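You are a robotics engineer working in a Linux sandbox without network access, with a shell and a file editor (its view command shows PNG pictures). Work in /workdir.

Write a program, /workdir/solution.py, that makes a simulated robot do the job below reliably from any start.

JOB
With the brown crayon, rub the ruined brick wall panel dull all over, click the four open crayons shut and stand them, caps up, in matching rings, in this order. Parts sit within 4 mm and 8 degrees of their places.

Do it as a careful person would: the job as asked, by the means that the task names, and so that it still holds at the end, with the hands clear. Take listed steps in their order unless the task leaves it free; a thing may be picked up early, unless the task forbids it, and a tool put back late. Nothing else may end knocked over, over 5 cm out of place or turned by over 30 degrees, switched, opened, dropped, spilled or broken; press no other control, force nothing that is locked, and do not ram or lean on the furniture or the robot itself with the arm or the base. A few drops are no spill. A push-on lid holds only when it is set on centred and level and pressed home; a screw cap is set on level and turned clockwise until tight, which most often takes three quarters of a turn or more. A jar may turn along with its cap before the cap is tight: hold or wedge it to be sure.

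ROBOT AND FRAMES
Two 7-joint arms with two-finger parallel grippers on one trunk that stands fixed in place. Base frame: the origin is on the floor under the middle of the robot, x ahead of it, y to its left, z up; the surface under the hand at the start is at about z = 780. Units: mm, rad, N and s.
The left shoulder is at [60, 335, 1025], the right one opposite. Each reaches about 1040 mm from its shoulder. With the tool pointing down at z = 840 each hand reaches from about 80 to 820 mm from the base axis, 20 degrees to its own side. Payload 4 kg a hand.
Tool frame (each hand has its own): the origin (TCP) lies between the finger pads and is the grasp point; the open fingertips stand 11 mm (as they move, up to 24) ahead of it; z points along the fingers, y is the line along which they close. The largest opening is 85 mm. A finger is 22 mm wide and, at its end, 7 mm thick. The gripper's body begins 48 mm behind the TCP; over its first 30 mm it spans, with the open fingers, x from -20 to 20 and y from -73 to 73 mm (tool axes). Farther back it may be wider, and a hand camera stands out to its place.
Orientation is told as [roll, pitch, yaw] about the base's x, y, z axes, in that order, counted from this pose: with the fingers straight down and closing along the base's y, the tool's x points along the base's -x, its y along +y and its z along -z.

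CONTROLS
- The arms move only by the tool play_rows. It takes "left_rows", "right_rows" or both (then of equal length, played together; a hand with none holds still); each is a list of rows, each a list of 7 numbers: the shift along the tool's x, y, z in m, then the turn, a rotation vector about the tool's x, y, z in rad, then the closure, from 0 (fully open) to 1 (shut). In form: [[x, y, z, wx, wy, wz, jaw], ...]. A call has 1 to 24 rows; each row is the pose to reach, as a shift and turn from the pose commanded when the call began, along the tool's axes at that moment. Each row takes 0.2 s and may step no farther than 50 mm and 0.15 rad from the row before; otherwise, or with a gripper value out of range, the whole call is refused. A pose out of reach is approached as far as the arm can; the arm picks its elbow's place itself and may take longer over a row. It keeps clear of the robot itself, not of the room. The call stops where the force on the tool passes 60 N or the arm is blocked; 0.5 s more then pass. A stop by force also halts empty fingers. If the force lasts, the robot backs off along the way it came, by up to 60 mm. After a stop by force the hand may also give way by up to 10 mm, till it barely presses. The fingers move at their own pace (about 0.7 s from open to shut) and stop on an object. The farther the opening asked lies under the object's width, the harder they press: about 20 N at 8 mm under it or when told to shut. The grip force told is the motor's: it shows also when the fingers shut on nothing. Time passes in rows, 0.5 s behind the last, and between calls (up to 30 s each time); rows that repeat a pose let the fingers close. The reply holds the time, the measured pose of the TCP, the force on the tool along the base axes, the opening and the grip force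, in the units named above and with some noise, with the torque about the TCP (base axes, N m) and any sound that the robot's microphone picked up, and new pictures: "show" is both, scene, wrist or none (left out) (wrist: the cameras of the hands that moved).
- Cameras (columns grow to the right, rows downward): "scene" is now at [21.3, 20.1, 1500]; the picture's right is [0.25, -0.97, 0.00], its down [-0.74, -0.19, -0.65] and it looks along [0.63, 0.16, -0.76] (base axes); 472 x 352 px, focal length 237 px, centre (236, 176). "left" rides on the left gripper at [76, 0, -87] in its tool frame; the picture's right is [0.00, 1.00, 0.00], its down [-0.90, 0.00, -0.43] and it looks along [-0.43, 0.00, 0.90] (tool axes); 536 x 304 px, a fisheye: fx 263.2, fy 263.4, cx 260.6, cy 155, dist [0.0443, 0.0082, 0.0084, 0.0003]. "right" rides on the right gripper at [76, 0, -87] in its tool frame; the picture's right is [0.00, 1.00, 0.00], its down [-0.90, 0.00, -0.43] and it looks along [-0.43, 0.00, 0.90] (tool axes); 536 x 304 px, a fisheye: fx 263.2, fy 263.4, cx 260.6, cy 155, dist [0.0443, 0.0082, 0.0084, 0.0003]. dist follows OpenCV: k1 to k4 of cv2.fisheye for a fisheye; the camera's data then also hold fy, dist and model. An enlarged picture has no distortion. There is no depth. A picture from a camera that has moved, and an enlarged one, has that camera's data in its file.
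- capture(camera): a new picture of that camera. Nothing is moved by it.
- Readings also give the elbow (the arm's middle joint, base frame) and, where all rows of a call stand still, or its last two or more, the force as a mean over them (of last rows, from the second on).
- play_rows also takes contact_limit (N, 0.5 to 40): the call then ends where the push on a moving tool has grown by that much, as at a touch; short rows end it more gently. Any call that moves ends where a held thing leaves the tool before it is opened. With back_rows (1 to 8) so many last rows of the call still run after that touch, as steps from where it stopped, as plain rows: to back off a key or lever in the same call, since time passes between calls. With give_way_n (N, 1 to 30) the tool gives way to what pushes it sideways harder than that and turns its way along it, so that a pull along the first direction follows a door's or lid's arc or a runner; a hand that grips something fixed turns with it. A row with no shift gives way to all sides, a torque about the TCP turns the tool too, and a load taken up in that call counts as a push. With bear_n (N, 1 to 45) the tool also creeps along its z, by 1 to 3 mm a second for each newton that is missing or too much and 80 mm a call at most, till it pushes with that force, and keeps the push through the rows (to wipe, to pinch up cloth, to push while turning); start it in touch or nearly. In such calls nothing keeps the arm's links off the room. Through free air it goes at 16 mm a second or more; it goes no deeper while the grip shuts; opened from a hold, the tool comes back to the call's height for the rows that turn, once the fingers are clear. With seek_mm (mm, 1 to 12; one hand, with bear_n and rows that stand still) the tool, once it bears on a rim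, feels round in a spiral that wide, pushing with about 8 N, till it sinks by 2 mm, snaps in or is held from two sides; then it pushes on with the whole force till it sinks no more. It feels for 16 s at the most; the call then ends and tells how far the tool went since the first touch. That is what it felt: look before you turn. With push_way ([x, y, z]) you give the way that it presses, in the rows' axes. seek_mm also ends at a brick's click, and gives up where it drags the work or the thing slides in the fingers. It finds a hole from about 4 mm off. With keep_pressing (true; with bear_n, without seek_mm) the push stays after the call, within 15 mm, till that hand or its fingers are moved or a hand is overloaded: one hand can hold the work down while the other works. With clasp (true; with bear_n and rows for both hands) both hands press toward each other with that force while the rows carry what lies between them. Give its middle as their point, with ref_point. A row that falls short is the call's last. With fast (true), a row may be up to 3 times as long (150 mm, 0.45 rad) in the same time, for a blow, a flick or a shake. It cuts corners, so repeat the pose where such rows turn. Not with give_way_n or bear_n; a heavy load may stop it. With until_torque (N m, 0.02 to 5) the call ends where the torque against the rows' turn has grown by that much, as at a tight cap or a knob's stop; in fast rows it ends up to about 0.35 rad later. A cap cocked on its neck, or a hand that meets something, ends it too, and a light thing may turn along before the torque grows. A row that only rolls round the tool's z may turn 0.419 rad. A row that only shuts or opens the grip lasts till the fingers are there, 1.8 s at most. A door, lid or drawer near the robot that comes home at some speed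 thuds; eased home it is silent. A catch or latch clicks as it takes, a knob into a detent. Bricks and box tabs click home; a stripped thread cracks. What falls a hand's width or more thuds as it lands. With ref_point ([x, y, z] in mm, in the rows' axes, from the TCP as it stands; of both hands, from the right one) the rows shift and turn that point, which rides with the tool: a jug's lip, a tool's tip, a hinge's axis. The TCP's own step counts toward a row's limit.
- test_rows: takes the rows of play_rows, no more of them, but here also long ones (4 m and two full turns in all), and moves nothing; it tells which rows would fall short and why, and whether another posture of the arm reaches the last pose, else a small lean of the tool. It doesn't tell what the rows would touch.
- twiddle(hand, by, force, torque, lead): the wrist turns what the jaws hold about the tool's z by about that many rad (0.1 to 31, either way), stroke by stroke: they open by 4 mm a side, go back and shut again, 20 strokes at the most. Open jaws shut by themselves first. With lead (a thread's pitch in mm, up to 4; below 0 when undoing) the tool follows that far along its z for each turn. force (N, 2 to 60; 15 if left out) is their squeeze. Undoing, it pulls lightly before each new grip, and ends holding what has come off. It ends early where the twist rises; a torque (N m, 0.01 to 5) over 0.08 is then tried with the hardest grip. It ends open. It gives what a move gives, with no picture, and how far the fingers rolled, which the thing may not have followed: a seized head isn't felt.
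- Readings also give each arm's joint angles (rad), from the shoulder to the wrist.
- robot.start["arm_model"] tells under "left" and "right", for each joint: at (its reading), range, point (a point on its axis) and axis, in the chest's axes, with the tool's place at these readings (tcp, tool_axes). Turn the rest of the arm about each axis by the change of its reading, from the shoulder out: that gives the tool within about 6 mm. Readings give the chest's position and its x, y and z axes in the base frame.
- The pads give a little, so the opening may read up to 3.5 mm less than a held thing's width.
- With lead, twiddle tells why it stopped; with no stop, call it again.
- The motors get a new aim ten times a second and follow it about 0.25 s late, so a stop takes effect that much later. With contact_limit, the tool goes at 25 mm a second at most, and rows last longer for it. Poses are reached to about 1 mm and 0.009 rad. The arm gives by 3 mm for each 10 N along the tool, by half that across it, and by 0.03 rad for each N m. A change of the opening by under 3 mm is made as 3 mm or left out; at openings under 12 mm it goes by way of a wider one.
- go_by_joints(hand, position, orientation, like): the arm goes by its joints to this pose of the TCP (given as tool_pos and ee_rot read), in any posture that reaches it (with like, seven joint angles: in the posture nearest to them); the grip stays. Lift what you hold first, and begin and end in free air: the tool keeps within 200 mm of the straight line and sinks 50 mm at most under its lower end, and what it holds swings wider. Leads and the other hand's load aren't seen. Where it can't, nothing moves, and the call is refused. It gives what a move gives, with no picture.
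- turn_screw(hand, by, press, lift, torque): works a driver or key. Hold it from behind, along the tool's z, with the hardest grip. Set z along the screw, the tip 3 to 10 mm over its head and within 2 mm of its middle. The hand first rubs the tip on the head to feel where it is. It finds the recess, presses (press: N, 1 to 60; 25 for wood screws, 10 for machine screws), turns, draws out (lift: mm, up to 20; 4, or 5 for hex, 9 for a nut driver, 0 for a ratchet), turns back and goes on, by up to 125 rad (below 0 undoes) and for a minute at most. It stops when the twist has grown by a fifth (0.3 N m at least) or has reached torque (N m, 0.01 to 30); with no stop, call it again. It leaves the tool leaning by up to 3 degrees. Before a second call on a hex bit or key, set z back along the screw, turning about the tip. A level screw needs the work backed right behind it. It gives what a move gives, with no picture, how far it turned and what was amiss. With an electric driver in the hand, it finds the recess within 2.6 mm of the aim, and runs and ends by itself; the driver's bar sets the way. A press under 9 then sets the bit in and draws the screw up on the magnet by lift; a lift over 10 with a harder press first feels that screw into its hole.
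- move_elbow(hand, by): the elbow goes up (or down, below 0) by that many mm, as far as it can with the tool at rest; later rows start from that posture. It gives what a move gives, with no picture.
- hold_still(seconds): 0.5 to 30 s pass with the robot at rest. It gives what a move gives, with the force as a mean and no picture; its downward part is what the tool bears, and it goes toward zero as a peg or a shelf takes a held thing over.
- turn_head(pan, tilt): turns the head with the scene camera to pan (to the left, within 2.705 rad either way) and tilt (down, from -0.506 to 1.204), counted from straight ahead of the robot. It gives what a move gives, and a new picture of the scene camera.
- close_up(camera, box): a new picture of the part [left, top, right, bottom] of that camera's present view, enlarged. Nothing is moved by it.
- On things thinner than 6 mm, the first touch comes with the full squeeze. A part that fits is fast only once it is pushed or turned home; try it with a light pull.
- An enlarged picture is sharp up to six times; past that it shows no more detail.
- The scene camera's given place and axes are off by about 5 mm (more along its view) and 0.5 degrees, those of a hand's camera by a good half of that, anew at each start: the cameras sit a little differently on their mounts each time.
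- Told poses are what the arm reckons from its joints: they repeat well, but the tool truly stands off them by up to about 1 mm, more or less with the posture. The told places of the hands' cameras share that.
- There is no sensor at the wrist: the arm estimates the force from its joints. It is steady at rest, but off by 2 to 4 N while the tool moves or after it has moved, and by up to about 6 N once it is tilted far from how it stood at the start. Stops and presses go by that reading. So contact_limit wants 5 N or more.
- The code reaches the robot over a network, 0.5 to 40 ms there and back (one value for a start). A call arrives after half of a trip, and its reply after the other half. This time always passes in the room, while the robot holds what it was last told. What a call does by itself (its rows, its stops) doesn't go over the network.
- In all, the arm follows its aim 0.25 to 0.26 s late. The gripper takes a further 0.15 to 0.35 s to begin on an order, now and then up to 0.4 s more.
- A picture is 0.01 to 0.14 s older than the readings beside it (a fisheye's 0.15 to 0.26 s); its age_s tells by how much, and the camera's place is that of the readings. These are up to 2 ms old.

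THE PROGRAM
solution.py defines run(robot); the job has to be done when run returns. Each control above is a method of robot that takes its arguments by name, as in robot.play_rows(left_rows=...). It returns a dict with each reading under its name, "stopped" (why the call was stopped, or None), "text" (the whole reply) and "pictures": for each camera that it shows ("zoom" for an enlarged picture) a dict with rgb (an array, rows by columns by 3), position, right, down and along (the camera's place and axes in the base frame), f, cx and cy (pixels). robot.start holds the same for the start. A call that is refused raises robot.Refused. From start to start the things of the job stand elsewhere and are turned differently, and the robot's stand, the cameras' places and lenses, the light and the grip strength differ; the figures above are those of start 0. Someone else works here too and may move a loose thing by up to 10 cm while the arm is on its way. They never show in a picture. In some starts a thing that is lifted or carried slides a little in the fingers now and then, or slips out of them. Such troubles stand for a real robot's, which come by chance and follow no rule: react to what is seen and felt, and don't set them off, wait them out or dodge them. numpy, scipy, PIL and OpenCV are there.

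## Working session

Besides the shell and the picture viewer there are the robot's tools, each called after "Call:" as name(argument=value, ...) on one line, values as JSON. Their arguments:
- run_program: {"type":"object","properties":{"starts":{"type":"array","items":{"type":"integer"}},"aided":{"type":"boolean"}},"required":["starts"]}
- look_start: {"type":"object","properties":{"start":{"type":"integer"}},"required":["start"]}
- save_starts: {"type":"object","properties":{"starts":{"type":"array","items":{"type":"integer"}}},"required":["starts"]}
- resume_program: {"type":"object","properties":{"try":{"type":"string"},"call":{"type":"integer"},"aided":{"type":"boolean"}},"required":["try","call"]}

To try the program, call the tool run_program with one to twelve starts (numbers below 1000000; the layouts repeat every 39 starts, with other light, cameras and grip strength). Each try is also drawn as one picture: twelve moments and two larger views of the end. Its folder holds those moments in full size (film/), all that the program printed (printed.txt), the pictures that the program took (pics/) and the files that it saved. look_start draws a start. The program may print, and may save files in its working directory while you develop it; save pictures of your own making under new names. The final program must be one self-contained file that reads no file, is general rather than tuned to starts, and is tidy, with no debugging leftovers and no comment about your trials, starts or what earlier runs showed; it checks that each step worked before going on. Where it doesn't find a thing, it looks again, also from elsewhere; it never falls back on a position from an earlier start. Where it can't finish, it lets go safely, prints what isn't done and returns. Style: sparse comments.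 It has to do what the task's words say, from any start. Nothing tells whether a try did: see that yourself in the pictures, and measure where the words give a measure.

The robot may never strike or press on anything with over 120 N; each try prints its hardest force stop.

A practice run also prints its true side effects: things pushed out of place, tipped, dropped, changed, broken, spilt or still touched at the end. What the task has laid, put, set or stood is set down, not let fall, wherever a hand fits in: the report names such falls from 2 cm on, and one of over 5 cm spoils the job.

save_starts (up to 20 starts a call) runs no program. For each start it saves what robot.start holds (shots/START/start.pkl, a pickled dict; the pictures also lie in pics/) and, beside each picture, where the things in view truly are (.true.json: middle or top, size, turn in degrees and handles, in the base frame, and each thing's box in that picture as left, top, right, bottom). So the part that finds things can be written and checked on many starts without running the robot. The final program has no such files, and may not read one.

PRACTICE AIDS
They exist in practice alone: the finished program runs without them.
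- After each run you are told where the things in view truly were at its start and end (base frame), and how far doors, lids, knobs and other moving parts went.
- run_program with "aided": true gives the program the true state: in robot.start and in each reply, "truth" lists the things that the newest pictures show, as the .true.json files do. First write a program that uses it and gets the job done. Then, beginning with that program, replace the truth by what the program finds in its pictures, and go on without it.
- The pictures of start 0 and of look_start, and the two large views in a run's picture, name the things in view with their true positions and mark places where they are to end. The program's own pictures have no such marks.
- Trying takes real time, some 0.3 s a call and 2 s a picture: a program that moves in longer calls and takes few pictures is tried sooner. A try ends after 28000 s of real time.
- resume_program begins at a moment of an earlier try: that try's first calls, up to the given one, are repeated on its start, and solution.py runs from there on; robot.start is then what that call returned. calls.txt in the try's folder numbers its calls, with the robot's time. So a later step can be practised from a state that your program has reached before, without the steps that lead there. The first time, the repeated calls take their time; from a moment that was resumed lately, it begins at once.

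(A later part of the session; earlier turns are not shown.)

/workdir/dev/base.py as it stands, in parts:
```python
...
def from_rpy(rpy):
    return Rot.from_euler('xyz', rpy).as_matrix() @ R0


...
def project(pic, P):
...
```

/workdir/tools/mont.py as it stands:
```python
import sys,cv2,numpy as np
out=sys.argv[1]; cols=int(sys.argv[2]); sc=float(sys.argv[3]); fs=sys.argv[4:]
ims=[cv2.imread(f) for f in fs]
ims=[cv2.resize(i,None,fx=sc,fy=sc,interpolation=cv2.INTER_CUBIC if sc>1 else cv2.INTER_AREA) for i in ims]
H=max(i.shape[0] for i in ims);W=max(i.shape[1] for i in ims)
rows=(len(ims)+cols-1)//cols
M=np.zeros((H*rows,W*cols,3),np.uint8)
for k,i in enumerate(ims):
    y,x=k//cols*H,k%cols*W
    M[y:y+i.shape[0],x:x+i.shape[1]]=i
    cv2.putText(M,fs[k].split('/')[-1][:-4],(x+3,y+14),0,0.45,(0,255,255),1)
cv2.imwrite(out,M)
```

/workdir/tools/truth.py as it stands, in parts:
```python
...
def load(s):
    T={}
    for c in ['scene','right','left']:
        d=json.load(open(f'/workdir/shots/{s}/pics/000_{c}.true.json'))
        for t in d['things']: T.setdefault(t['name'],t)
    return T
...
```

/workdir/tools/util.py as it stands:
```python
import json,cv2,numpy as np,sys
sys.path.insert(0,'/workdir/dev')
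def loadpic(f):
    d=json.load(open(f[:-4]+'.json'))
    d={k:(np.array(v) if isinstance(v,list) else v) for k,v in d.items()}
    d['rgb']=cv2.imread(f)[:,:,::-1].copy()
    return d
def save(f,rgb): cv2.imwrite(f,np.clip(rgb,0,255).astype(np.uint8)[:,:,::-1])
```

```bash
cd /workdir && python3 tools/mont.py view/m.png 4 0.75 runs/015_start0/pics/{000_scene,002_left,003_zoom,006_left,007_zoom,009_zoom,011_zoom,014_zoom,016_zoom,018_zoom,026_right,027_zoom,029_zoom,031_zoom,033_zoom,035_zoom}.png && cat dev/e5.py && cat dev/e8.py
```

```text
def run(robot):
    b = Bot(robot)
    T = {t['name']: t for t in robot.start['truth']}
    h = 'right'
    c = np.array(T['brown crayon']['centre']); d = unit([0.63, 0.78, 0])
    al = math.radians(35)
    R = frame(d, math.sin(al) * d - math.cos(al) * UP)
    g = c + 18 * d
    corner = np.array([-11, 0, 23.5])
    p = g - R @ corner; p[2] += -7.5 + 1.0
    b.move(h, p + [0, 0, 80], down(-1.1), jaw=0.6)
    b.move(h, p + [0, 0, 20], R)
    b.move(h, p)
    b.grip(h, 1); brief(b, h, 'grip')
    b.move(h, b.pos(h) + [0, 0, 80])
    T2 = truth(robot.capture(camera=h), 'brown crayon', 'ruined brick wall panel')
    c2 = np.array(T2['brown crayon']['centre'])
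    loc = b.rot(h).T @ (c2 - b.pos(h)); ax = b.rot(h).T @ d
    tip = loc + 70.5 * ax
    be = math.radians(55)
    out = unit([0.94, 0.34, 0])
    R2 = frame(-UP, math.sin(be) * out - math.cos(be) * UP)
    RL0 = down(0)
    b.move(h, b.pos(h) + [0, -150, 50], down(-1.1))
    S = {}
    def locate(res):
        t = truth(res, 'ruined brick wall panel')['ruined brick wall panel']
        ya = math.radians(t['yaw'] + 180)
        S['c'] = np.array(t['centre']); S['u'] = np.array([math.cos(ya), math.sin(ya), 0]); S['v'] = np.cross(S['u'], UP)
    locate(robot.start)
    def view():
        for k in range(2):
            pc = S['c']
            b.move('left', pc + [30, 0, 90], down(0), jaw=0)
            b.move('left', pc + [30, 0, 90], down(0), jaw=0)
            locate(zoom(b, 'left', pc, 125))
            if np.linalg.norm(S['c'] - pc) < 5: break
        zoom(b, 'left', pc - 25 * S['u'] - 15 * S['v'], 70)
        b.move('left', pc + [-50, 200, 150], down(0))
    view()
    def rub(us, F):
        b.move(h, S['c'] + [-30, -90, 90] - R2 @ tip, R2)
        for k in range(3):
            pc, u, v = S['c'], S['u'], S['v']
            RL = frame(UP, -0.6 * u + 0.2 * v - 0.77 * UP)
            hp = pc + 64 * u + [0, 0, 3] - RL @ [-11, 0, 24]
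            b.move('left', hp + [0, 0, 60], RL, jaw=1)
            b.move('left', hp + [0, 0, 5])
            b.move('left', hp + [0, 0, -6], contact_limit=5)
            b.take(robot.play_rows(left_rows=[[0, 0, 0, 0, 0, 0, 1]] * 5, bear_n=15, keep_pressing=True, push_way=list(b.rot('left').T @ -UP)))
            locate(robot.capture(camera='left'))
            if np.linalg.norm(S['c'] - pc) < 3: break
            print('MOVED')
            b.move('left', b.pos('left') + [0, 0, 60])
        t0 = pc + us[0] * v - 66 * u + [0, 0, 3]
        b.move(h, t0 + [0, 0, 6] - R2 @ tip, R2)
        b.move(h, b.pos(h) - [0, 0, 12], contact_limit=5); brief(b, h, 'touch')
        z0 = b.pos(h)[2]
        for k, uu in enumerate(us):
            z = b.pos(h)[2]
            if z < z0 - 3: print('SANK'); break
            vs = np.linspace(-66, -10, 7)[::1 if k % 2 == 0 else -1]
            poses = [(pc + uu * v + s * u - R2 @ tip, R2) for s in [vs[0]] + list(vs)]
            for q, _ in poses: q[2] = z
            b.take(robot.play_rows(right_rows=b.rows(h, poses), bear_n=F, push_way=list(b.rot(h).T @ -UP)))
        brief(b, h, 'stroke')
        locate(robot.capture(camera='left'))
        b.move(h, b.pos(h) + [0, 0, 60])
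        b.move(h, b.pos(h) + [-50, -200, 0])
        b.move('left', b.pos('left') + [0, 0, 80])
        view()
    rub([-45], 5)
    A = list(range(-45, -14, 3))
    rub(A, 5)
    rub(A + A[::-1] + A + A[::-1], 5)
X, Y = np.eye(3)[:2]
def pick(b, h, c, yaw):
    mid = yaw / 2
    b.move(h, [b.pos(h)[0], b.pos(h)[1], 1000], down(mid / 2), jaw=0.65)
    b.move(h, [c[0], c[1], 950], down(mid))
    b.move(h, [c[0], c[1], 900], down(mid * 1.5))
    b.move(h, [c[0], c[1], 820], down(yaw)); brief(b, h, 'above')
    b.move(h, [c[0], c[1], 800], down(yaw), contact_limit=5); brief(b, h, 'touch')
    b.move(h, [c[0], c[1], b.pos(h)[2] + 2], down(yaw))
    b.grip(h, 1); brief(b, h, 'grip')
    g = b.pos(h)
    b.move(h, b.pos(h) + [0, 0, 100])
    return g

def run(robot):
    b = Bot(robot)
    T = {t['name']: t for t in robot.start['truth']}
    c = np.array(T['brown crayon']['centre']); k = np.array(T['brown crayon cap']['centre'])
    b.move('right', [450, -400, 1050])
    g1 = pick(b, 'left', c, math.radians(231))
    truth(robot.capture(camera='left'), 'brown crayon')
    b.move('left', [400, 200, 950], down(math.pi))
    b.move('left', [400, 200, 950], down(math.pi / 2))
    b.move('right', [k[0], k[1], 900], down(-0.5), jaw=0.6)
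    b.move('right', [k[0], k[1], 830]); b.grip('right', 1); g2 = b.pos('right'); brief(b, 'right')
    b.move('right', [k[0], k[1], 930])
    truth(robot.capture(camera='right'), 'brown crayon cap')
    M = np.array([400, 0, 870.])
    def R(d, roll): return frame(d, -UP * math.cos(roll) - X * math.sin(roll))
    RL = R(-Y, math.radians(50))
    RR = frame(UP * math.cos(0.5) - X * math.sin(0.5), Y)
    aL = np.array([70.5, 0, g1[2] - 793.5]); aR = np.array([0, 0, g2[2] - 786])
    b.move('right', [420, -150, 950], down(-math.pi / 2))
    b.move('left', M + 100 * Y - RL @ aL, RL); brief(b, 'left')
    b.move('right', M - 100 * Y - RR @ aR, RR); brief(b, 'right')
    b.move('left', M - RL @ aL, RL); brief(b, 'left')
    b.move('right', M - 5 * Y - RR @ aR, RR); brief(b, 'right')
    print(b.joints('left'), b.joints('right'), b.last['right_elbow'])
    truth(zoom(b, 'left', M, 75), 'brown crayon', 'brown crayon cap', 'brown crayon stick')
    truth(zoom(b, 'right', M, 75), 'brown crayon', 'brown crayon cap')
    robot.capture(camera='scene')
```

View /workdir/view/m.png

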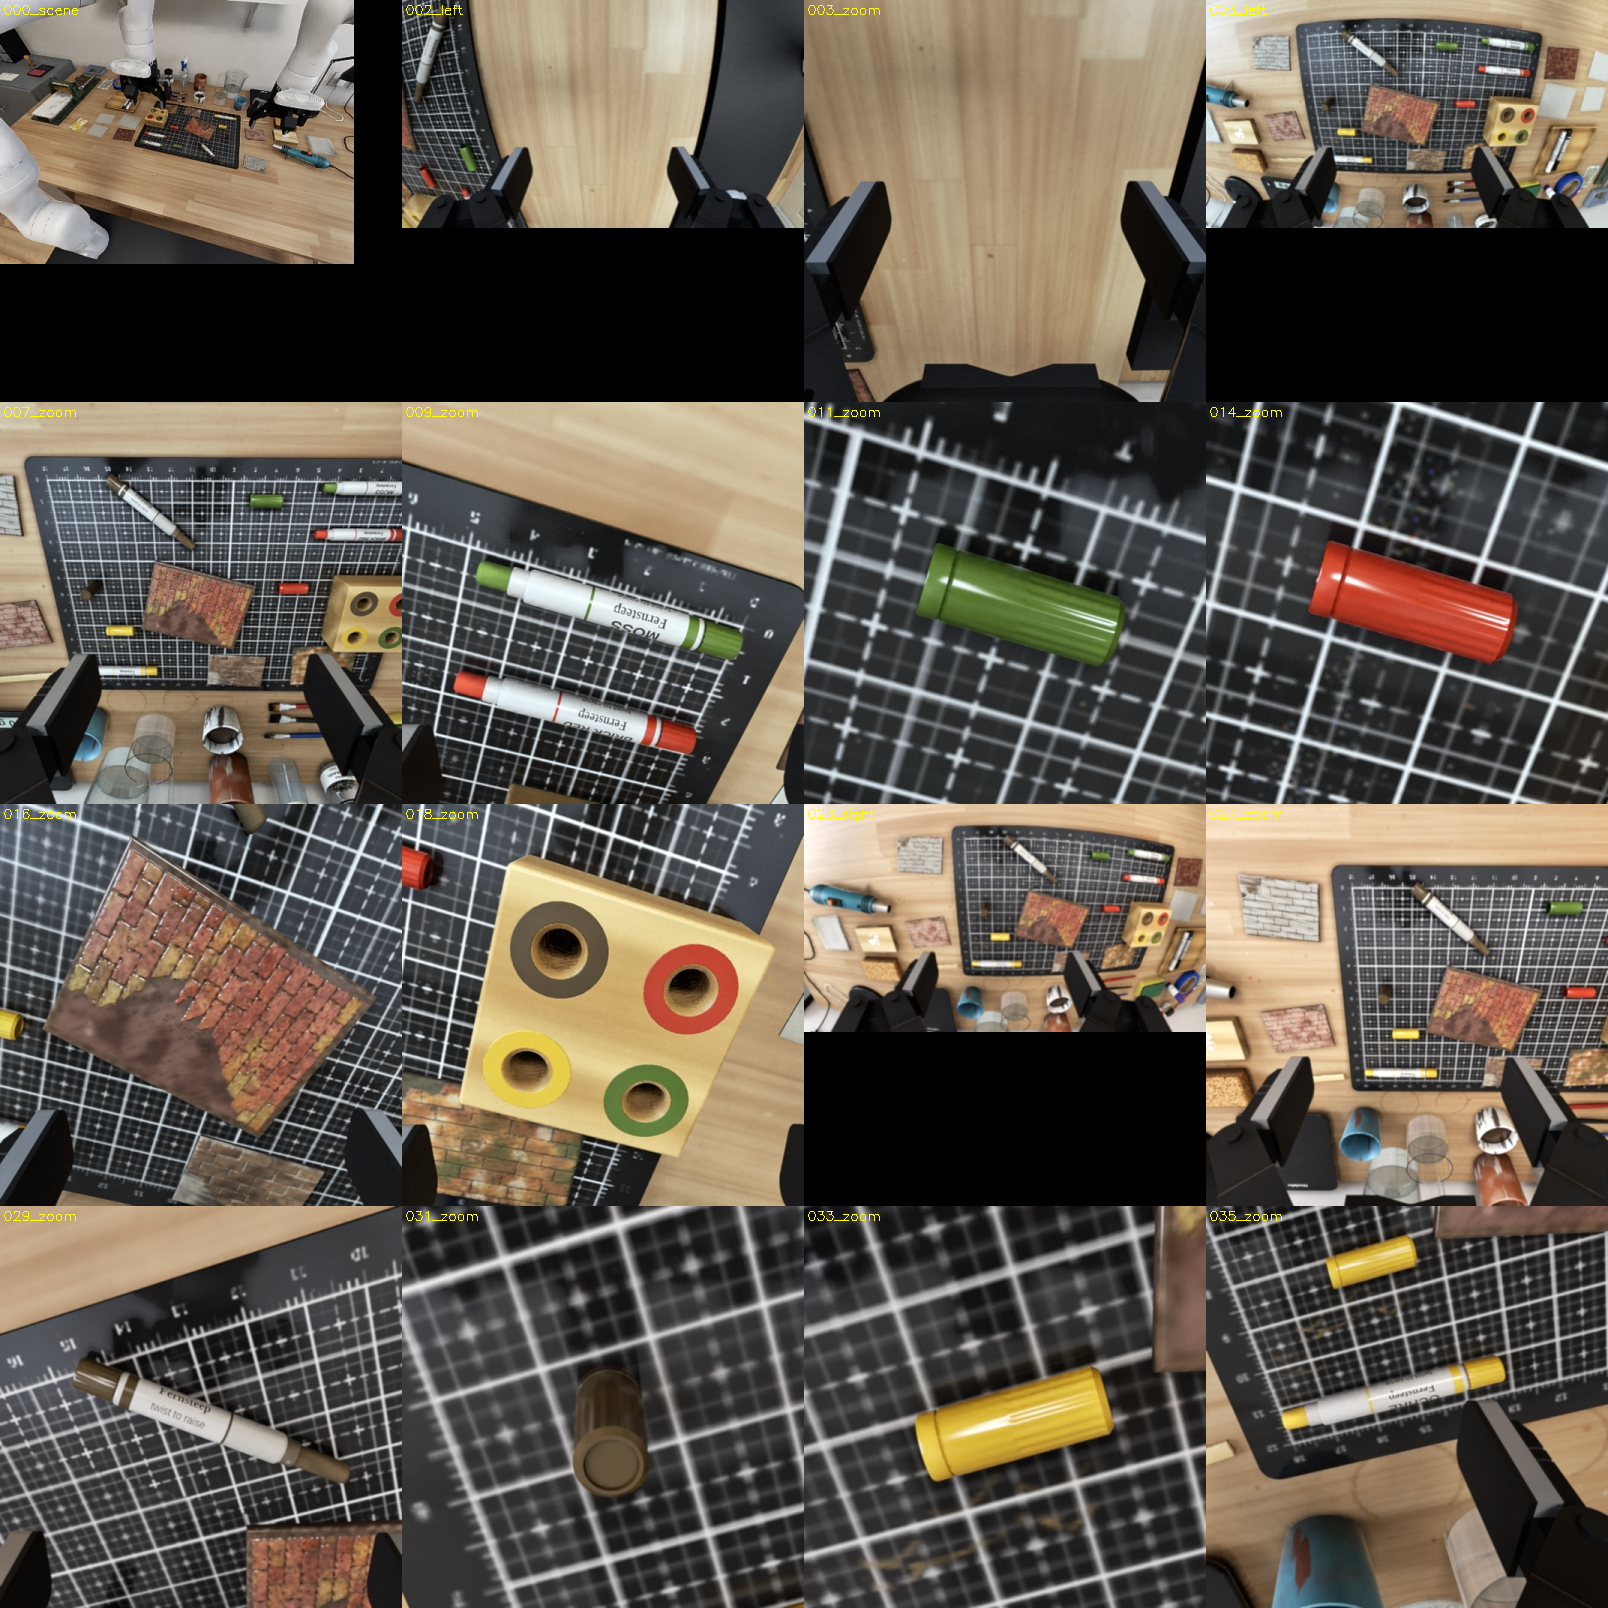

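```bash
cd /workdir && cat dev/e7.py && python3 - <<'E'
import pickle
D=pickle.load(open('runs/015_start0/data.pkl','rb'))
seen=set()
for d in D:
    for t in d['truth']:
        if ('crayon' in t['name'] or 'ruined' in t['name'] or 'ring' in t['name']) and t['name'] not in seen:
            seen.add(t['name']); print(t)
S=pickle.load(open('shots/0/start.pkl','rb'))
print(S['arm_model']['left']['range']); print(list(S.keys()))
print({k:(v if k!='rgb' else v.shape) for k,v in D[1]['pic'].items()})
E
cut -c1-330 runs/013_start3/printed.txt | tail -12
```

```text
X, Y = np.eye(3)[:2]
def run(robot):
    b = Bot(robot)
    M = np.array([400, 0, 870.])
    R = b.rot('right'); p = b.pos('right') + [0, 0, -0.3]
    b.move('right', p + 32 * Y, R, contact_limit=6); brief(b, 'right')
    for k in range(14):
        r = b.take(robot.play_rows(right_rows=[[0, 0, 0.0025, 0, 0, 0, 1]] * 3)); print(r['right_tool_pos'], r['right_ft_force'], r['left_tool_pos'], r['left_ft_force'], r.get('heard'))
        if abs(b.force('left')[1]) > 22: break
    truth(zoom(b, 'left', M + 25 * Y, 75), 'brown crayon', 'brown crayon cap', 'brown crayon stick')
    b.move('right', b.pos('right') - 5 * Y); brief(b, 'right')
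    b.grip('right', 0.65); brief(b, 'right')
    b.move('right', b.pos('right') - b.rot('right')[:, 2] * 40)
    truth(zoom(b, 'left', M + 25 * Y, 100), 'brown crayon', 'brown crayon cap', 'brown crayon stick')
{'name': 'brown crayon', 'centre': [530.0, -4.0, 794.0], 'size': [14.0, 14.0, 85.0], 'yaw': -128.0, 'tilt': 90, 'foot_top_z': [786.0, 801.0]}
{'name': 'ruined brick wall panel', 'centre': [664.0, 55.0, 790.0], 'size': [146.0, 110.0, 6.0], 'yaw': -104.0, 'tilt': 0, 'foot_top_z': [786.0, 793.0]}
{'name': 'crayon stand', 'centre': [660.0, 295.0, 810.0], 'size': [98.0, 98.0, 48.0], 'yaw': -90.0, 'tilt': 0, 'foot_top_z': [786.0, 834.0]}
{'name': 'red crayon', 'centre': [555.0, 265.0, 794.0], 'size': [14.0, 14.0, 85.0], 'yaw': 0.0, 'tilt': 90, 'foot_top_z': [786.0, 801.0]}
{'name': 'green crayon', 'centre': [500.0, 265.0, 794.0], 'size': [14.0, 14.0, 85.0], 'yaw': 0.0, 'tilt': 90, 'foot_top_z': [786.0, 801.0]}
{'name': 'yellow crayon', 'centre': [775.0, -70.0, 794.0], 'size': [14.0, 14.0, 85.0], 'yaw': 0.0, 'tilt': 90, 'foot_top_z': [786.0, 801.0]}
{'name': 'red crayon cap', 'centre': [630.0, 190.0, 794.0], 'size': [15.0, 15.0, 40.0], 'yaw': 90.0, 'tilt': 90, 'foot_top_z': [786.0, 801.0]}
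{'name': 'brown crayon cap', 'centre': [630.0, -90.0, 806.0], 'size': [15.0, 15.0, 40.0], 'yaw': -90.0, 'tilt': 0, 'foot_top_z': [786.0, 826.0]}
{'name': 'green crayon cap', 'centre': [515.0, 140.0, 794.0], 'size': [15.0, 15.0, 40.0], 'yaw': 90.0, 'tilt': 90, 'foot_top_z': [786.0, 801.0]}
{'name': 'yellow crayon cap', 'centre': [700.0, -60.0, 794.0], 'size': [15.0, 15.0, 40.0], 'yaw': 90.0, 'tilt': 90, 'foot_top_z': [786.0, 801.0]}
{'name': 'brown crayon twist knob', 'centre': [497.0, -44.0, 794.0], 'handles': [[497.0, -44.0, 794.0]], 'moves': 'turns', 'axis': [0.63, 0.78, 0.0], 'pivot': [491.0, -51.0, 794.0], 'now': 1260.0, 'shut_open': [0.0, 1260.0]}
{'name': 'brown crayon stick', 'centre': [563.0, 38.0, 794.0], 'moves': 'slides', 'axis': [0.63, 0.78, 0.0], 'now': 28.0, 'shut_open': [0.0, 28.0]}
{'name': 'green crayon stick', 'centre': [500.0, 226.0, 794.0], 'moves': 'slides', 'axis': [0.0, -1.0, 0.0], 'now': 14.0, 'shut_open': [0.0, 28.0]}
{'name': 'red crayon stick', 'centre': [555.0, 226.0, 794.0], 'moves': 'slides', 'axis': [0.0, -1.0, 0.0], 'now': 14.0, 'shut_open': [0.0, 28.0]}
{'name': 'green crayon twist knob', 'centre': [500.0, 317.0, 794.0], 'handles': [[500.0, 317.0, 794.0]], 'moves': 'turns', 'axis': [0.0, -1.0, 0.0], 'pivot': [500.0, 326.0, 794.0], 'now': 630.0, 'shut_open': [0.0, 1260.0]}
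{'name': 'red crayon twist knob', 'centre': [555.0, 317.0, 794.0], 'handles': [[555.0, 317.0, 794.0]], 'moves': 'turns', 'axis': [0.0, -1.0, 0.0], 'pivot': [555.0, 326.0, 794.0], 'now': 630.0, 'shut_open': [0.0, 1260.0]}
{'name': 'yellow crayon twist knob', 'centre': [775.0, -18.0, 794.0], 'handles': [[775.0, -18.0, 794.0]], 'moves': 'turns', 'axis': [0.0, -1.0, 0.0], 'pivot': [775.0, -9.0, 794.0], 'now': 630.0, 'shut_open': [0.0, 1260.0]}
{'name': 'yellow crayon stick', 'centre': [775.0, -109.0, 794.0], 'moves': 'slides', 'axis': [0.0, -1.0, 0.0], 'now': 14.0, 'shut_open': [0.0, 28.0]}
{'name': 'stirring stick', 'centre': [800.0, -235.0, 782.0], 'size': [140.0, 12.0, 4.0], 'yaw': -84.0, 'tilt': 0, 'foot_top_z': [780.0, 784.0]}
[[-3.05433, 3.05433], [-2.19911, 2.19911], [-3.05433, 3.05433], [0.03491, 2.53073], [-3.05433, 3.05433], [-2.04204, 2.04204], [-3.05433, 3.05433]]
['stopped', 'text', 'clock', 'left_tool_pos', 'left_ee_rot', 'left_ft_force', 'left_moment', 'left_finger_gap', 'left_gripper_force', 'left_joint angles', 'left_elbow', 'right_tool_pos', 'right_ee_rot', 'right_ft_force', 'right_moment', 'right_finger_gap', 'right_gripper_force', 'right_joint angles', 'right_elbow', 'chest position', 'chest axes', 'head pan, tilt', 'pictures', 'arm_model']
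{'position': array([329.7, -16.5, 986.4]), 'right': array([-1.    , -0.0014, -0.003 ]), 'down': array([-0.0026,  0.9015,  0.4329]), 'along': array([ 0.0021,  0.4329, -0.9015]), 'f': 425.4, 'cx': 263.3, 'cy': 171.3, 'age_s': 0.239, 'rgb': (536, 536, 3)}
 t=24.2 right p=[630.0, -240.5, 830.9] rpy=[0.0, 0.002, -0.501] F=[-1.3, -0.6, 0.1] M=[0.05, -0.25, 0.06] gap=14.9 g=32.9 []
   TRUE brown crayon cap {'centre': [630.0, -240.0, 906.0], 'yaw': -90.0, 'tilt': 0, 'foot_top_z': [886.0, 926.0]}
 t=30.0 left p=[414.6, 170.0, 881.9] rpy=[0.873, 0.004, 1.562] F=[-1.4, -0.7, -0.5] M=[0.12, 0.11, 0.06] gap=13.9 g=32.9 []
 t=33.1 right p=[399.9, -144.9, 869.6] rpy=[1.572, 1.073, -0.005] F=[0.4, -2.5, 1.1] M=[-0.42, 0.0, -0.07] gap=14.9 g=33.1 []
 t=34.2 left p=[413.8, 70.1, 881.5] rpy=[0.873, -0.005, 1.565] F=[0.5, 0.3, -1.1] M=[-0.04, 0.28, 0.17] gap=13.9 g=33.0 []
 t=35.5 right p=[400.1, -49.4, 870.2] rpy=[1.587, 1.068, 0.019] F=[0.3, -3.0, 0.6] M=[-0.27, -0.11, -0.09] gap=14.9 g=32.6 []
[ 0.45   1.063  0.091  1.    -0.38   1.908  1.227] [-0.941  1.99  -1.335  2.073  0.48   0.396  2.066] [279.9, -648.2, 859.0]
   TRUE brown crayon {'centre': [400.0, 70.0, 870.0], 'yaw': -180.0, 'tilt': 90, 'foot_top_z': [860.0, 880.0]}
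   TRUE brown crayon cap {'centre': [400.0, -25.0, 870.0], 'yaw': -180.0, 'tilt': 90, 'foot_top_z': [860.0, 881.0]}
   TRUE brown crayon stick {'centre': [400.0, 17.0, 870.0], 'axis': [0.0, -1.0, 0.0], 'now': 28.0}
   TRUE brown crayon {'centre': [400.0, 70.0, 870.0], 'yaw': -180.0, 'tilt': 90, 'foot_top_z': [860.0, 880.0]}
   TRUE brown crayon cap {'centre': [400.0, -25.0, 871.0], 'yaw': -180.0, 'tilt': 90, 'foot_top_z': [860.0, 881.0]}
```

```bash
cd /workdir && cat > tools/col.py <<'E'
from util import *
from base import *
import pickle,glob
np.set_printoptions(precision=2,suppress=True,linewidth=170)
def samp(pic,P):
    uv=project(pic,P).astype(np.float32)
    return cv2.remap(pic['rgb'],uv[None,:,0],uv[None,:,1],cv2.INTER_LINEAR)[0].astype(float)
def hsv(c):
    h=cv2.cvtColor(np.float32(c/255)[None],cv2.COLOR_RGB2HSV)[0]; h[:,0]=(h[:,0]+180)%360-180; return h
ims=[]
for s in (0,2,5,8,17,20,23,33):
    D=pickle.load(open(f'/workdir/runs/015_start{s}/data.pkl','rb'))
    out=[]
    for d in D:
        T={t['name']:t for t in d['truth']}
        if d['tag'].endswith('cap') and d['tag'] in T:
            c=np.array(T[d['tag']]['centre'])
            g=np.array([[x,y,3] for x in (-3,0,3) for y in ((-10,-5,0,5,10) if 'brown' not in d['tag'] else (-2,0,2))])
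            out.append(d['tag'][:3]+str(np.median(hsv(samp(d['pic'],c+g)),0)))
        if d['tag']=='fingers_zoom':
            out.append('wood'+d['hand'][0]+str(np.median(hsv(d['pic']['rgb'][100:400:7,150:380:7].reshape(-1,3).astype(float)),0)))
        if d['tag']=='brown crayon':
            c=np.array(T[d['tag']]['centre']);a=np.array(T['brown crayon stick']['axis'])
            out.append('white'+str(np.median(hsv(samp(d['pic'],c+np.linspace(18,32,9)[:,None]*a)),0)))
        if d['tag'] in('fingers_zoom',) and d['hand']=='right' or d['tag'] in ('brown crayon cap','ruined brick wall panel','survey_zoom') and (d['hand']=='right' or 'panel' in d['tag']): ims.append(cv2.resize(d['pic']['rgb'],(230,230),interpolation=cv2.INTER_AREA))
    print(s,' '.join(out))
M=np.hstack([np.vstack(ims[i*4:i*4+4]) for i in range(8)])
save('/workdir/view/m.png',M)
E
cd tools && python3 col.py
```

```text
0 woodl[36.    0.33  0.67] gre[85.83  0.57  0.48] red[8.51 0.77 0.79] woodr[31.53  0.26  0.82] white[34.29  0.08  0.78] bro[32.31  0.53  0.22] yel[45.38  0.74  0.85]
2 woodl[33.7   0.37  0.79] gre[77.27  0.58  0.46] red[8.92 0.77 0.74] woodr[29.21  0.31  1.  ] white[22.5   0.14  0.91] bro[28.36  0.54  0.4 ] yel[43.79  0.71  0.94]
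5 woodl[32.31  0.39  0.67] gre[80.31  0.59  0.4 ] red[8.72 0.8  0.65] woodr[36.39  0.27  0.82] white[60.    0.03  0.71] bro[34.29  0.5   0.27] yel[49.18  0.67  0.83]Traceback (most recent call last):
  File "/workdir/tools/col.py", line 23, in <module>
    c=np.array(T[d['tag']]['centre']);a=np.array(T['brown crayon stick']['axis'])
                                                 ~^^^^^^^^^^^^^^^^^^^^^^
KeyError: 'brown crayon stick'
```

View /workdir/view/m.png

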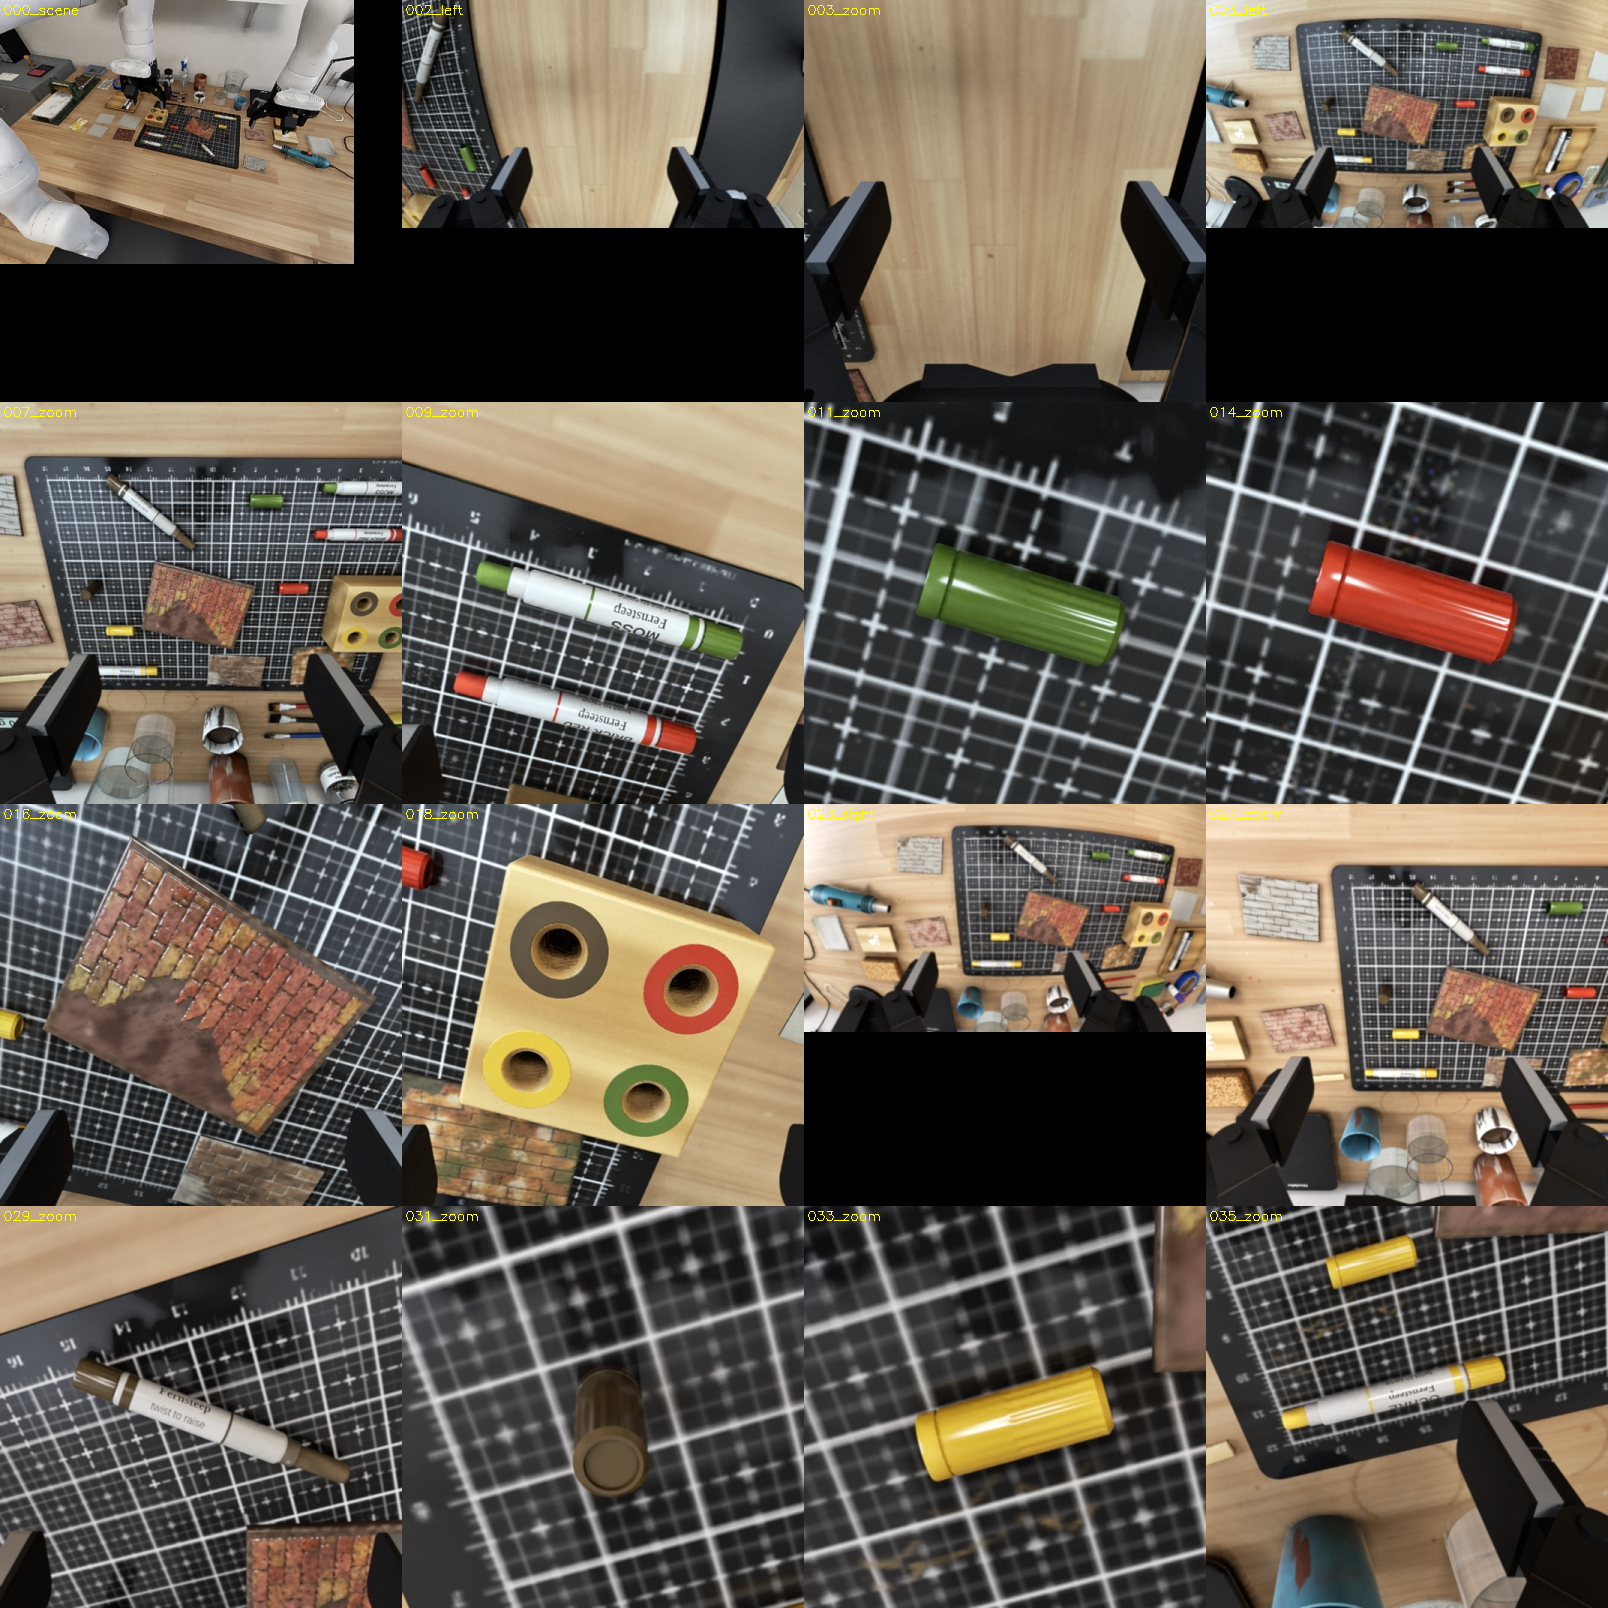

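```bash
cd /workdir/tools && sed -i "s/if d\['tag'\]=='brown crayon':/if d['tag']=='brown crayon' and 'brown crayon stick' in T:/" col.py && python3 col.py
```

```text
0 woodl[36.    0.33  0.67] gre[85.83  0.57  0.48] red[8.51 0.77 0.79] woodr[31.53  0.26  0.82] white[34.29  0.08  0.78] bro[32.31  0.53  0.22] yel[45.38  0.74  0.85]
2 woodl[33.7   0.37  0.79] gre[77.27  0.58  0.46] red[8.92 0.77 0.74] woodr[29.21  0.31  1.  ] white[22.5   0.14  0.91] bro[28.36  0.54  0.4 ] yel[43.79  0.71  0.94]
5 woodl[32.31  0.39  0.67] gre[80.31  0.59  0.4 ] red[8.72 0.8  0.65] woodr[36.39  0.27  0.82] white[60.    0.03  0.71] bro[34.29  0.5   0.27] yel[49.18  0.67  0.83]
8 woodl[28.83  0.41  0.73] gre[74.48  0.61  0.4 ] red[8.   0.74 0.76] woodr[33.06  0.24  0.78] bro[31.43  0.66  0.11] yel[48.1   0.6   0.89]
17 woodl[30.    0.43  0.8 ] gre[74.17  0.6   0.49] red[8.9  0.8  0.89] woodr[32.17  0.28  0.89] white[30.    0.06  0.86] bro[32.63  0.45  0.43] yel[46.75  0.7   0.89]
20 woodl[31.67  0.38  0.74] gre[77.14  0.58  0.42] red[8.57 0.79 0.73] woodr[29.54  0.26  0.81] white[24.    0.05  0.82] bro[31.91  0.47  0.38] yel[46.4   0.73  0.8 ]
23 woodl[30.41  0.4   0.74] gre[77.14  0.58  0.38] red[7.18 0.77 0.67] woodr[33.21  0.27  0.87] white[30.    0.01  0.78] bro[33.66  0.4   0.33] yel[47.14  0.67  0.79]
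33 woodl[33.    0.38  0.87] gre[76.9   0.57  0.49] red[9.06 0.77 0.81] woodr[35.79  0.26  0.75] white[50.    0.02  0.76] bro[32.73  0.5   0.31] yel[49.26  0.72  0.89]
```

View /workdir/view/m.png

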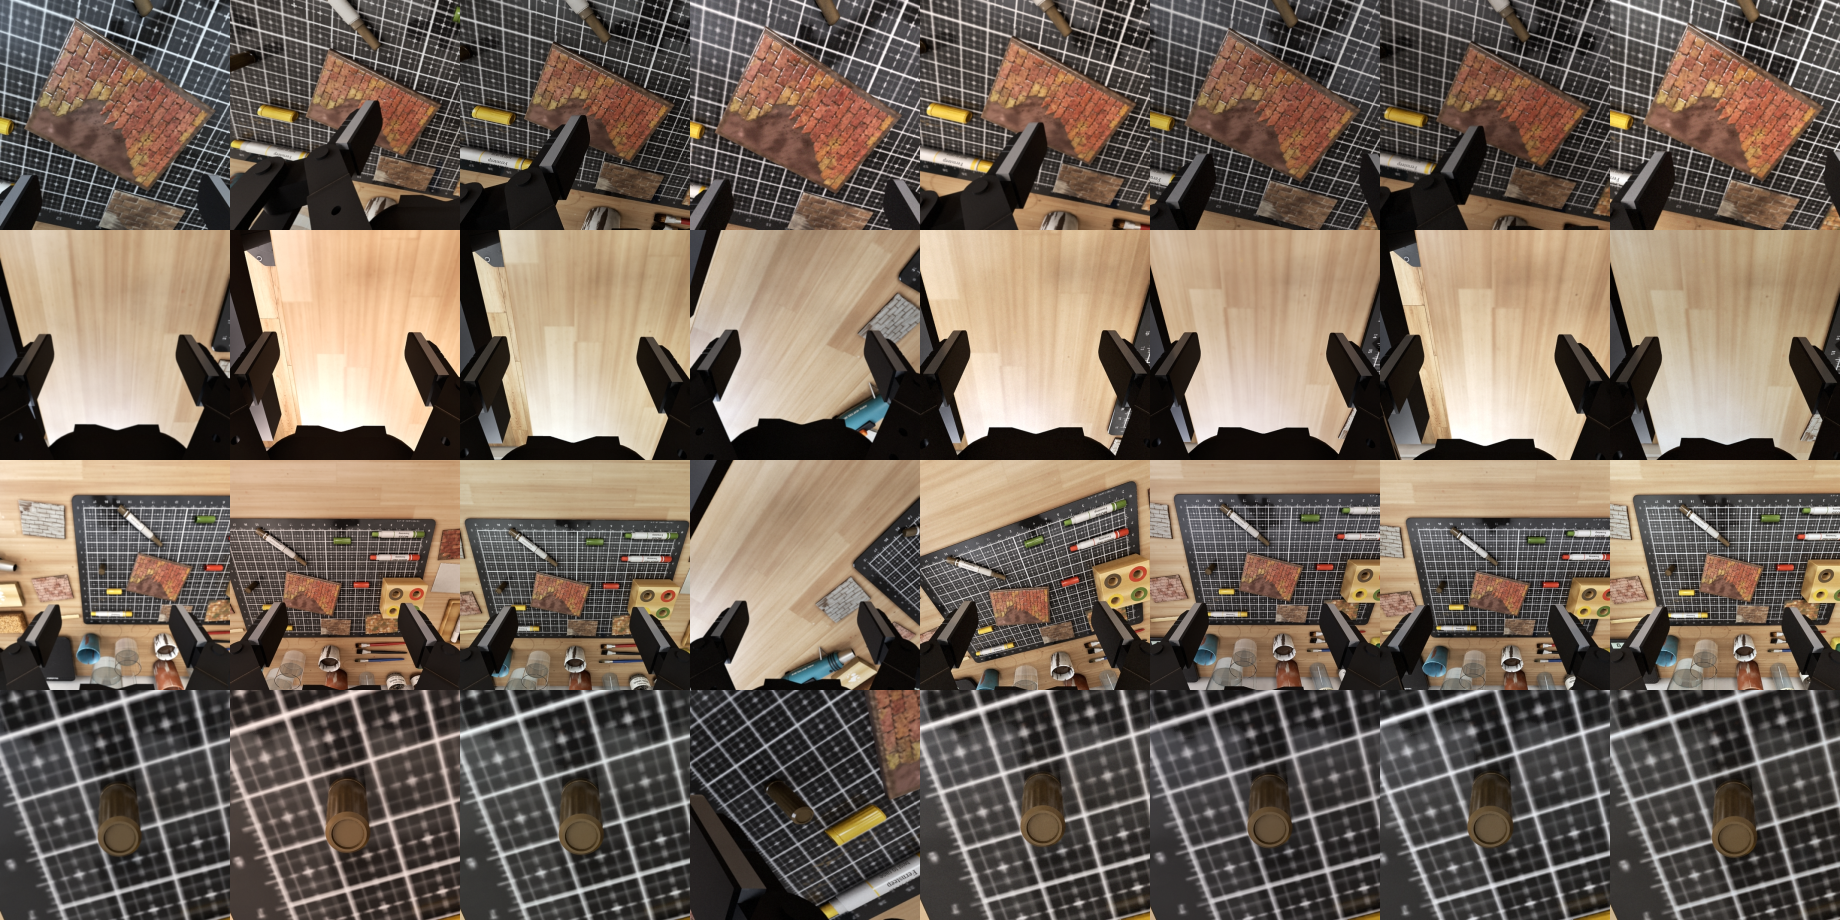

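```bash
cd /workdir && python3 - <<'E'
import pickle,numpy as np
for s in (0,2,5,8,17,20,23,33):
    D=pickle.load(open(f'runs/015_start{s}/data.pkl','rb'))
    T={}
    for d in D:
        for t in d['truth']:
            n=t['name']
            if 'size' in t and n in T and np.linalg.norm(np.array(t['centre'])-T[n]['centre'])>3: print(s,d['tag'],n,T[n]['centre'],t['centre'],T[n]['yaw'],t['yaw'])
            T[n]=t
    print(s,[ (d['tag'],[t['name'] for t in d['truth']][:0]) for d in D if d['tag'] in T and d['tag'] not in [t['name'] for t in d['truth']]])
E
```

```text
0 []
2 []
5 []
8 []
17 []
20 survey blank grey board [515.0, 480.0, 781.0] [605.0, 485.0, 781.0] -93.0 -86.0
20 survey_zoom blank grey board [605.0, 485.0, 781.0] [515.0, 480.0, 781.0] -86.0 -93.0
20 survey_zoom blank grey board [515.0, 480.0, 781.0] [605.0, 485.0, 781.0] -93.0 -86.0
20 []
23 []
33 survey blank grey board [515.0, 480.0, 781.0] [605.0, 485.0, 781.0] -93.0 -86.0
33 survey_zoom blank grey board [605.0, 485.0, 781.0] [515.0, 480.0, 781.0] -86.0 -93.0
33 survey_zoom blank grey board [515.0, 480.0, 781.0] [605.0, 485.0, 781.0] -93.0 -86.0
33 []
```

```bash
cd /workdir && python3 - <<'E'
import pickle,numpy as np
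for s in (8,17):
    D=pickle.load(open(f'runs/015_start{s}/data.pkl','rb'))
    for d in D: print(s,d['hand'],d['tag'],d['pos'],d['rpy'])
for s in range(0,40):
    S=pickle.load(open(f'shots/{s}/start.pkl','rb'))
    print(s,S['left_tool_pos'],S['left_ee_rot'][2],S['right_tool_pos'],S['right_ee_rot'][2],S['right_joint angles'],S['right_elbow'],S['chest position']) if s<10 or s in (17,20) else None
E
cut -c1-250 runs/015_start8/calls.txt | sed -n 18,40p; cut -c1-300 runs/015_start8/printed.txt | head
```

```text
8 left fingers [330.5  59.2 899.5] [0.004, 0.0, 1.574]
8 left fingers_zoom [330.5  59.2 899.5] [0.004, 0.0, 1.574]
8 left survey [ 558.8   59.5 1081.4] [-0.007, -0.004, -0.007]
8 left survey_zoom [ 558.8   59.5 1081.4] [-0.007, -0.004, -0.007]
8 left green crayon [499.6 266.5 905.4] [0.002, -0.005, 0.305]
8 left green crayon cap [514.4 139.2 903. ] [0.007, 0.002, 0.298]
8 left red crayon cap [630.6 190.4 903.5] [-0.007, 0.003, 0.298]
8 left ruined brick wall panel [664.6  55.7 900.5] [0.005, 0.0, 0.302]
8 left crayon stand [659.5 295.  921.3] [-0.002, -0.003, 0.3]
8 right fingers [ 330.5 -212.7  975.6] [-0.002, -0.003, -1.079]
8 right fingers_zoom [ 330.5 -212.7  975.6] [-0.002, -0.003, -1.079]
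8 right survey [ 371.9 -186.8  993.4] [0.002, 0.002, -0.875]
8 right survey_zoom [ 371.9 -186.8  993.4] [0.002, 0.002, -0.875]
8 right brown crayon [ 379.1 -180.   989.1] [0.007, 0.002, -0.839]
8 right brown crayon cap [ 423.5 -165.8  976.1] [0.009, 0.0, -0.743]
8 right yellow crayon cap [ 434.2 -162.5  972.6] [0.008, -0.002, -0.716]
8 right yellow crayon [ 456. -159.  966.] [0.016, 0.0, -0.674]
17 left fingers [330.2  60.3 899.8] [0.003, 0.002, 1.571]
17 left fingers_zoom [330.2  60.3 899.8] [0.003, 0.002, 1.571]
17 left survey [ 559.9   59.8 1080.8] [-0.002, 0.0, 0.002]
17 left survey_zoom [ 559.9   59.8 1080.8] [-0.002, 0.0, 0.002]
17 left green crayon [499.5  65.7 904.3] [0.006, -0.01, 0.297]
17 left green crayon cap [516.1 -59.4 905.1] [-0.004, 0.009, 0.304]
17 left red crayon cap [629.9 -12.1 902.7] [0.0, -0.003, 0.298]
17 left ruined brick wall panel [599.9 -94.7 900.3] [0.002, -0.005, 0.3]
17 left crayon stand [659.5  94.5 920. ] [-0.002, 0.007, 0.295]
17 right fingers [330.4 -60.3 899.4] [0.0, -0.005, -1.571]
17 right fingers_zoom [330.4 -60.3 899.4] [0.0, -0.005, -1.571]
17 right survey [ 512.8  -61.4 1042.8] [0.007, 0.0, -0.325]
17 right survey_zoom [ 512.8  -61.4 1042.8] [0.007, 0.0, -0.325]
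17 right brown crayon [ 528.6 -204.4  903.8] [0.003, 0.005, -0.309]
17 right brown crayon cap [ 630.8 -289.3  917.1] [-0.002, 0.0, -0.297]
17 right yellow crayon cap [ 699.5 -259.4  904.7] [-0.006, -0.003, -0.297]
17 right yellow crayon [ 747.1 -273.1  903.6] [0.005, 0.0, -0.297]
0 [409.8, 208.1, 1137.7] 0.0 [432.5, -155.9, 1107.7] 0.0 [-0.056, 0.302, -0.689, 1.374, 0.19, 1.534, 2.522] [180.1, -344.1, 1428.1] [0.1, 0.0, 1024.7]
1 [435.0, 149.2, 1047.2] 0.0 [429.5, -163.4, 1114.0] 0.0 [-0.01, 0.269, -0.592, 1.374, 0.148, 1.545, 2.574] [168.1, -338.1, 1431.0] [-0.2, 0.0, 1024.7]
2 [450.8, 91.0, 1053.9] 0.0 [458.2, -291.8, 1059.4] 0.0 [-0.737, 0.518, -1.332, 1.536, 0.513, 1.485, 2.531] [204.2, -474.0, 1393.1] [0.2, -0.1, 1024.9]
3 [364.6, 92.6, 1145.0] 0.0 [456.8, -294.3, 1047.2] 0.0 [-0.761, 0.559, -1.379, 1.571, 0.55, 1.468, 2.496] [209.9, -488.0, 1385.0] [0.0, 0.1, 1024.9]
4 [446.6, 106.5, 1081.9] -0.002 [428.3, -335.7, 1058.3] -0.001 [2.098, -0.702, 1.367, 1.686, 0.686, 1.613, 2.382] [202.8, -554.8, 1350.0] [0.0, -0.1, 1024.9]
5 [368.7, 74.6, 1143.4] 0.0 [443.1, -314.3, 1086.7] 0.0 [-0.867, 0.571, -1.534, 1.508, 0.569, 1.604, 2.501] [193.9, -507.0, 1381.9] [-0.1, 0.1, 1024.9]
6 [437.2, 141.8, 1091.6] -0.002 [421.9, -184.7, 1145.2] 0.0 [-0.059, 0.223, -0.581, 1.325, 0.122, 1.627, 2.637] [148.9, -342.0, 1435.9] [-0.2, 0.0, 1024.9]
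7 [498.5, 216.3, 1060.1] 0.0 [398.0, -230.6, 1140.4] 0.0 [2.283, -0.463, 1.422, 1.491, 0.463, 1.705, 2.332] [187.1, -461.0, 1404.1] [0.0, -0.0, 1024.8]
8 [410.8, 207.3, 1126.7] 0.0 [333.6, -548.1, 1146.2] 0.0 [-0.463, 0.082, 0.241, 1.454, -0.019, 1.609, -2.44] [90.2, -351.1, 1444.1] [0.1, -0.2, 1024.8]
9 [422.2, 181.7, 1110.4] -0.002 [425.7, -173.9, 1126.6] -0.002 [-0.202, 0.291, -0.841, 1.356, 0.215, 1.587, 2.525] [172.2, -361.1, 1428.8] [-0.1, -0.1, 1025.0]
17 [458.0, 39.4, 1151.2] 0.0 [416.1, -350.3, 1144.0] 0.0 [1.991, -0.525, 1.375, 1.468, 0.525, 1.756, 2.602] [154.0, -513.9, 1391.9] [-0.2, 0.0, 1024.6]
20 [444.0, 119.8, 1115.3] 0.0 [489.5, -236.6, 1046.3] 0.0 [-0.456, 0.534, -1.108, 1.443, 0.476, 1.452, 2.492] [243.8, -429.9, 1390.1] [0.0, 0.2, 1024.7]
18 23.4 s play_rows
19 23.5 s capture
20 23.5 s close_up
21 24.5 s play_rows
22 24.5 s capture
23 24.6 s close_up
24 25.3 s play_rows
25 25.3 s close_up
26 26.3 s play_rows
27 26.3 s close_up
28 27.1 s play_rows
29 27.1 s close_up
30 27.9 s play_rows
31 27.9 s close_up
32 30.6 s play_rows
```

```bash
cd /workdir/tools && cat > t1.py <<'E'
from util import *
from base import *
import pickle
ims=[]
for s,k in ((0,1),(5,1),(20,10),(33,10)):
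    D=pickle.load(open(f'/workdir/runs/015_start{s}/data.pkl','rb'))
    d=D[k]; pic=d['pic']; R=from_rpy(d['rpy']); p=d['pos']
    im=cv2.resize((255*(pic['rgb']/255.)**0.6).astype(np.uint8),None,fx=3,fy=3,interpolation=cv2.INTER_CUBIC)
    for sg in (-1,1):
        for q in ([11,42.5,11],[-11,42.5,11],[11,49.5,11],[11,42.5,-26],[-11,42.5,-26]):
            u,v=(project(pic,p+R@(np.array(q)*[1,sg,1]))+0.5)*3-0.5
            cv2.circle(im,(int(u),int(v)),3,(255,0,0),-1)
    ims.append(np.hstack([im[650:1250,:450],im[650:1250,-450:]]))
    print(R.T@(pic['position']-p),d['gap'])
save('/workdir/view/m.png',np.vstack([np.hstack(ims[:2]),np.hstack(ims[2:])]))
E
python3 t1.py
```

```text
[ 7.64259914e+01 -8.19047751e-02 -8.70530363e+01] 85.2
[ 76.46155724  -0.33813713 -87.78340348] 85.1
[ 76.47475128  -0.2918401  -87.44722549] 85.1
[ 76.43638018  -0.47085868 -87.43081881] 85.1
```

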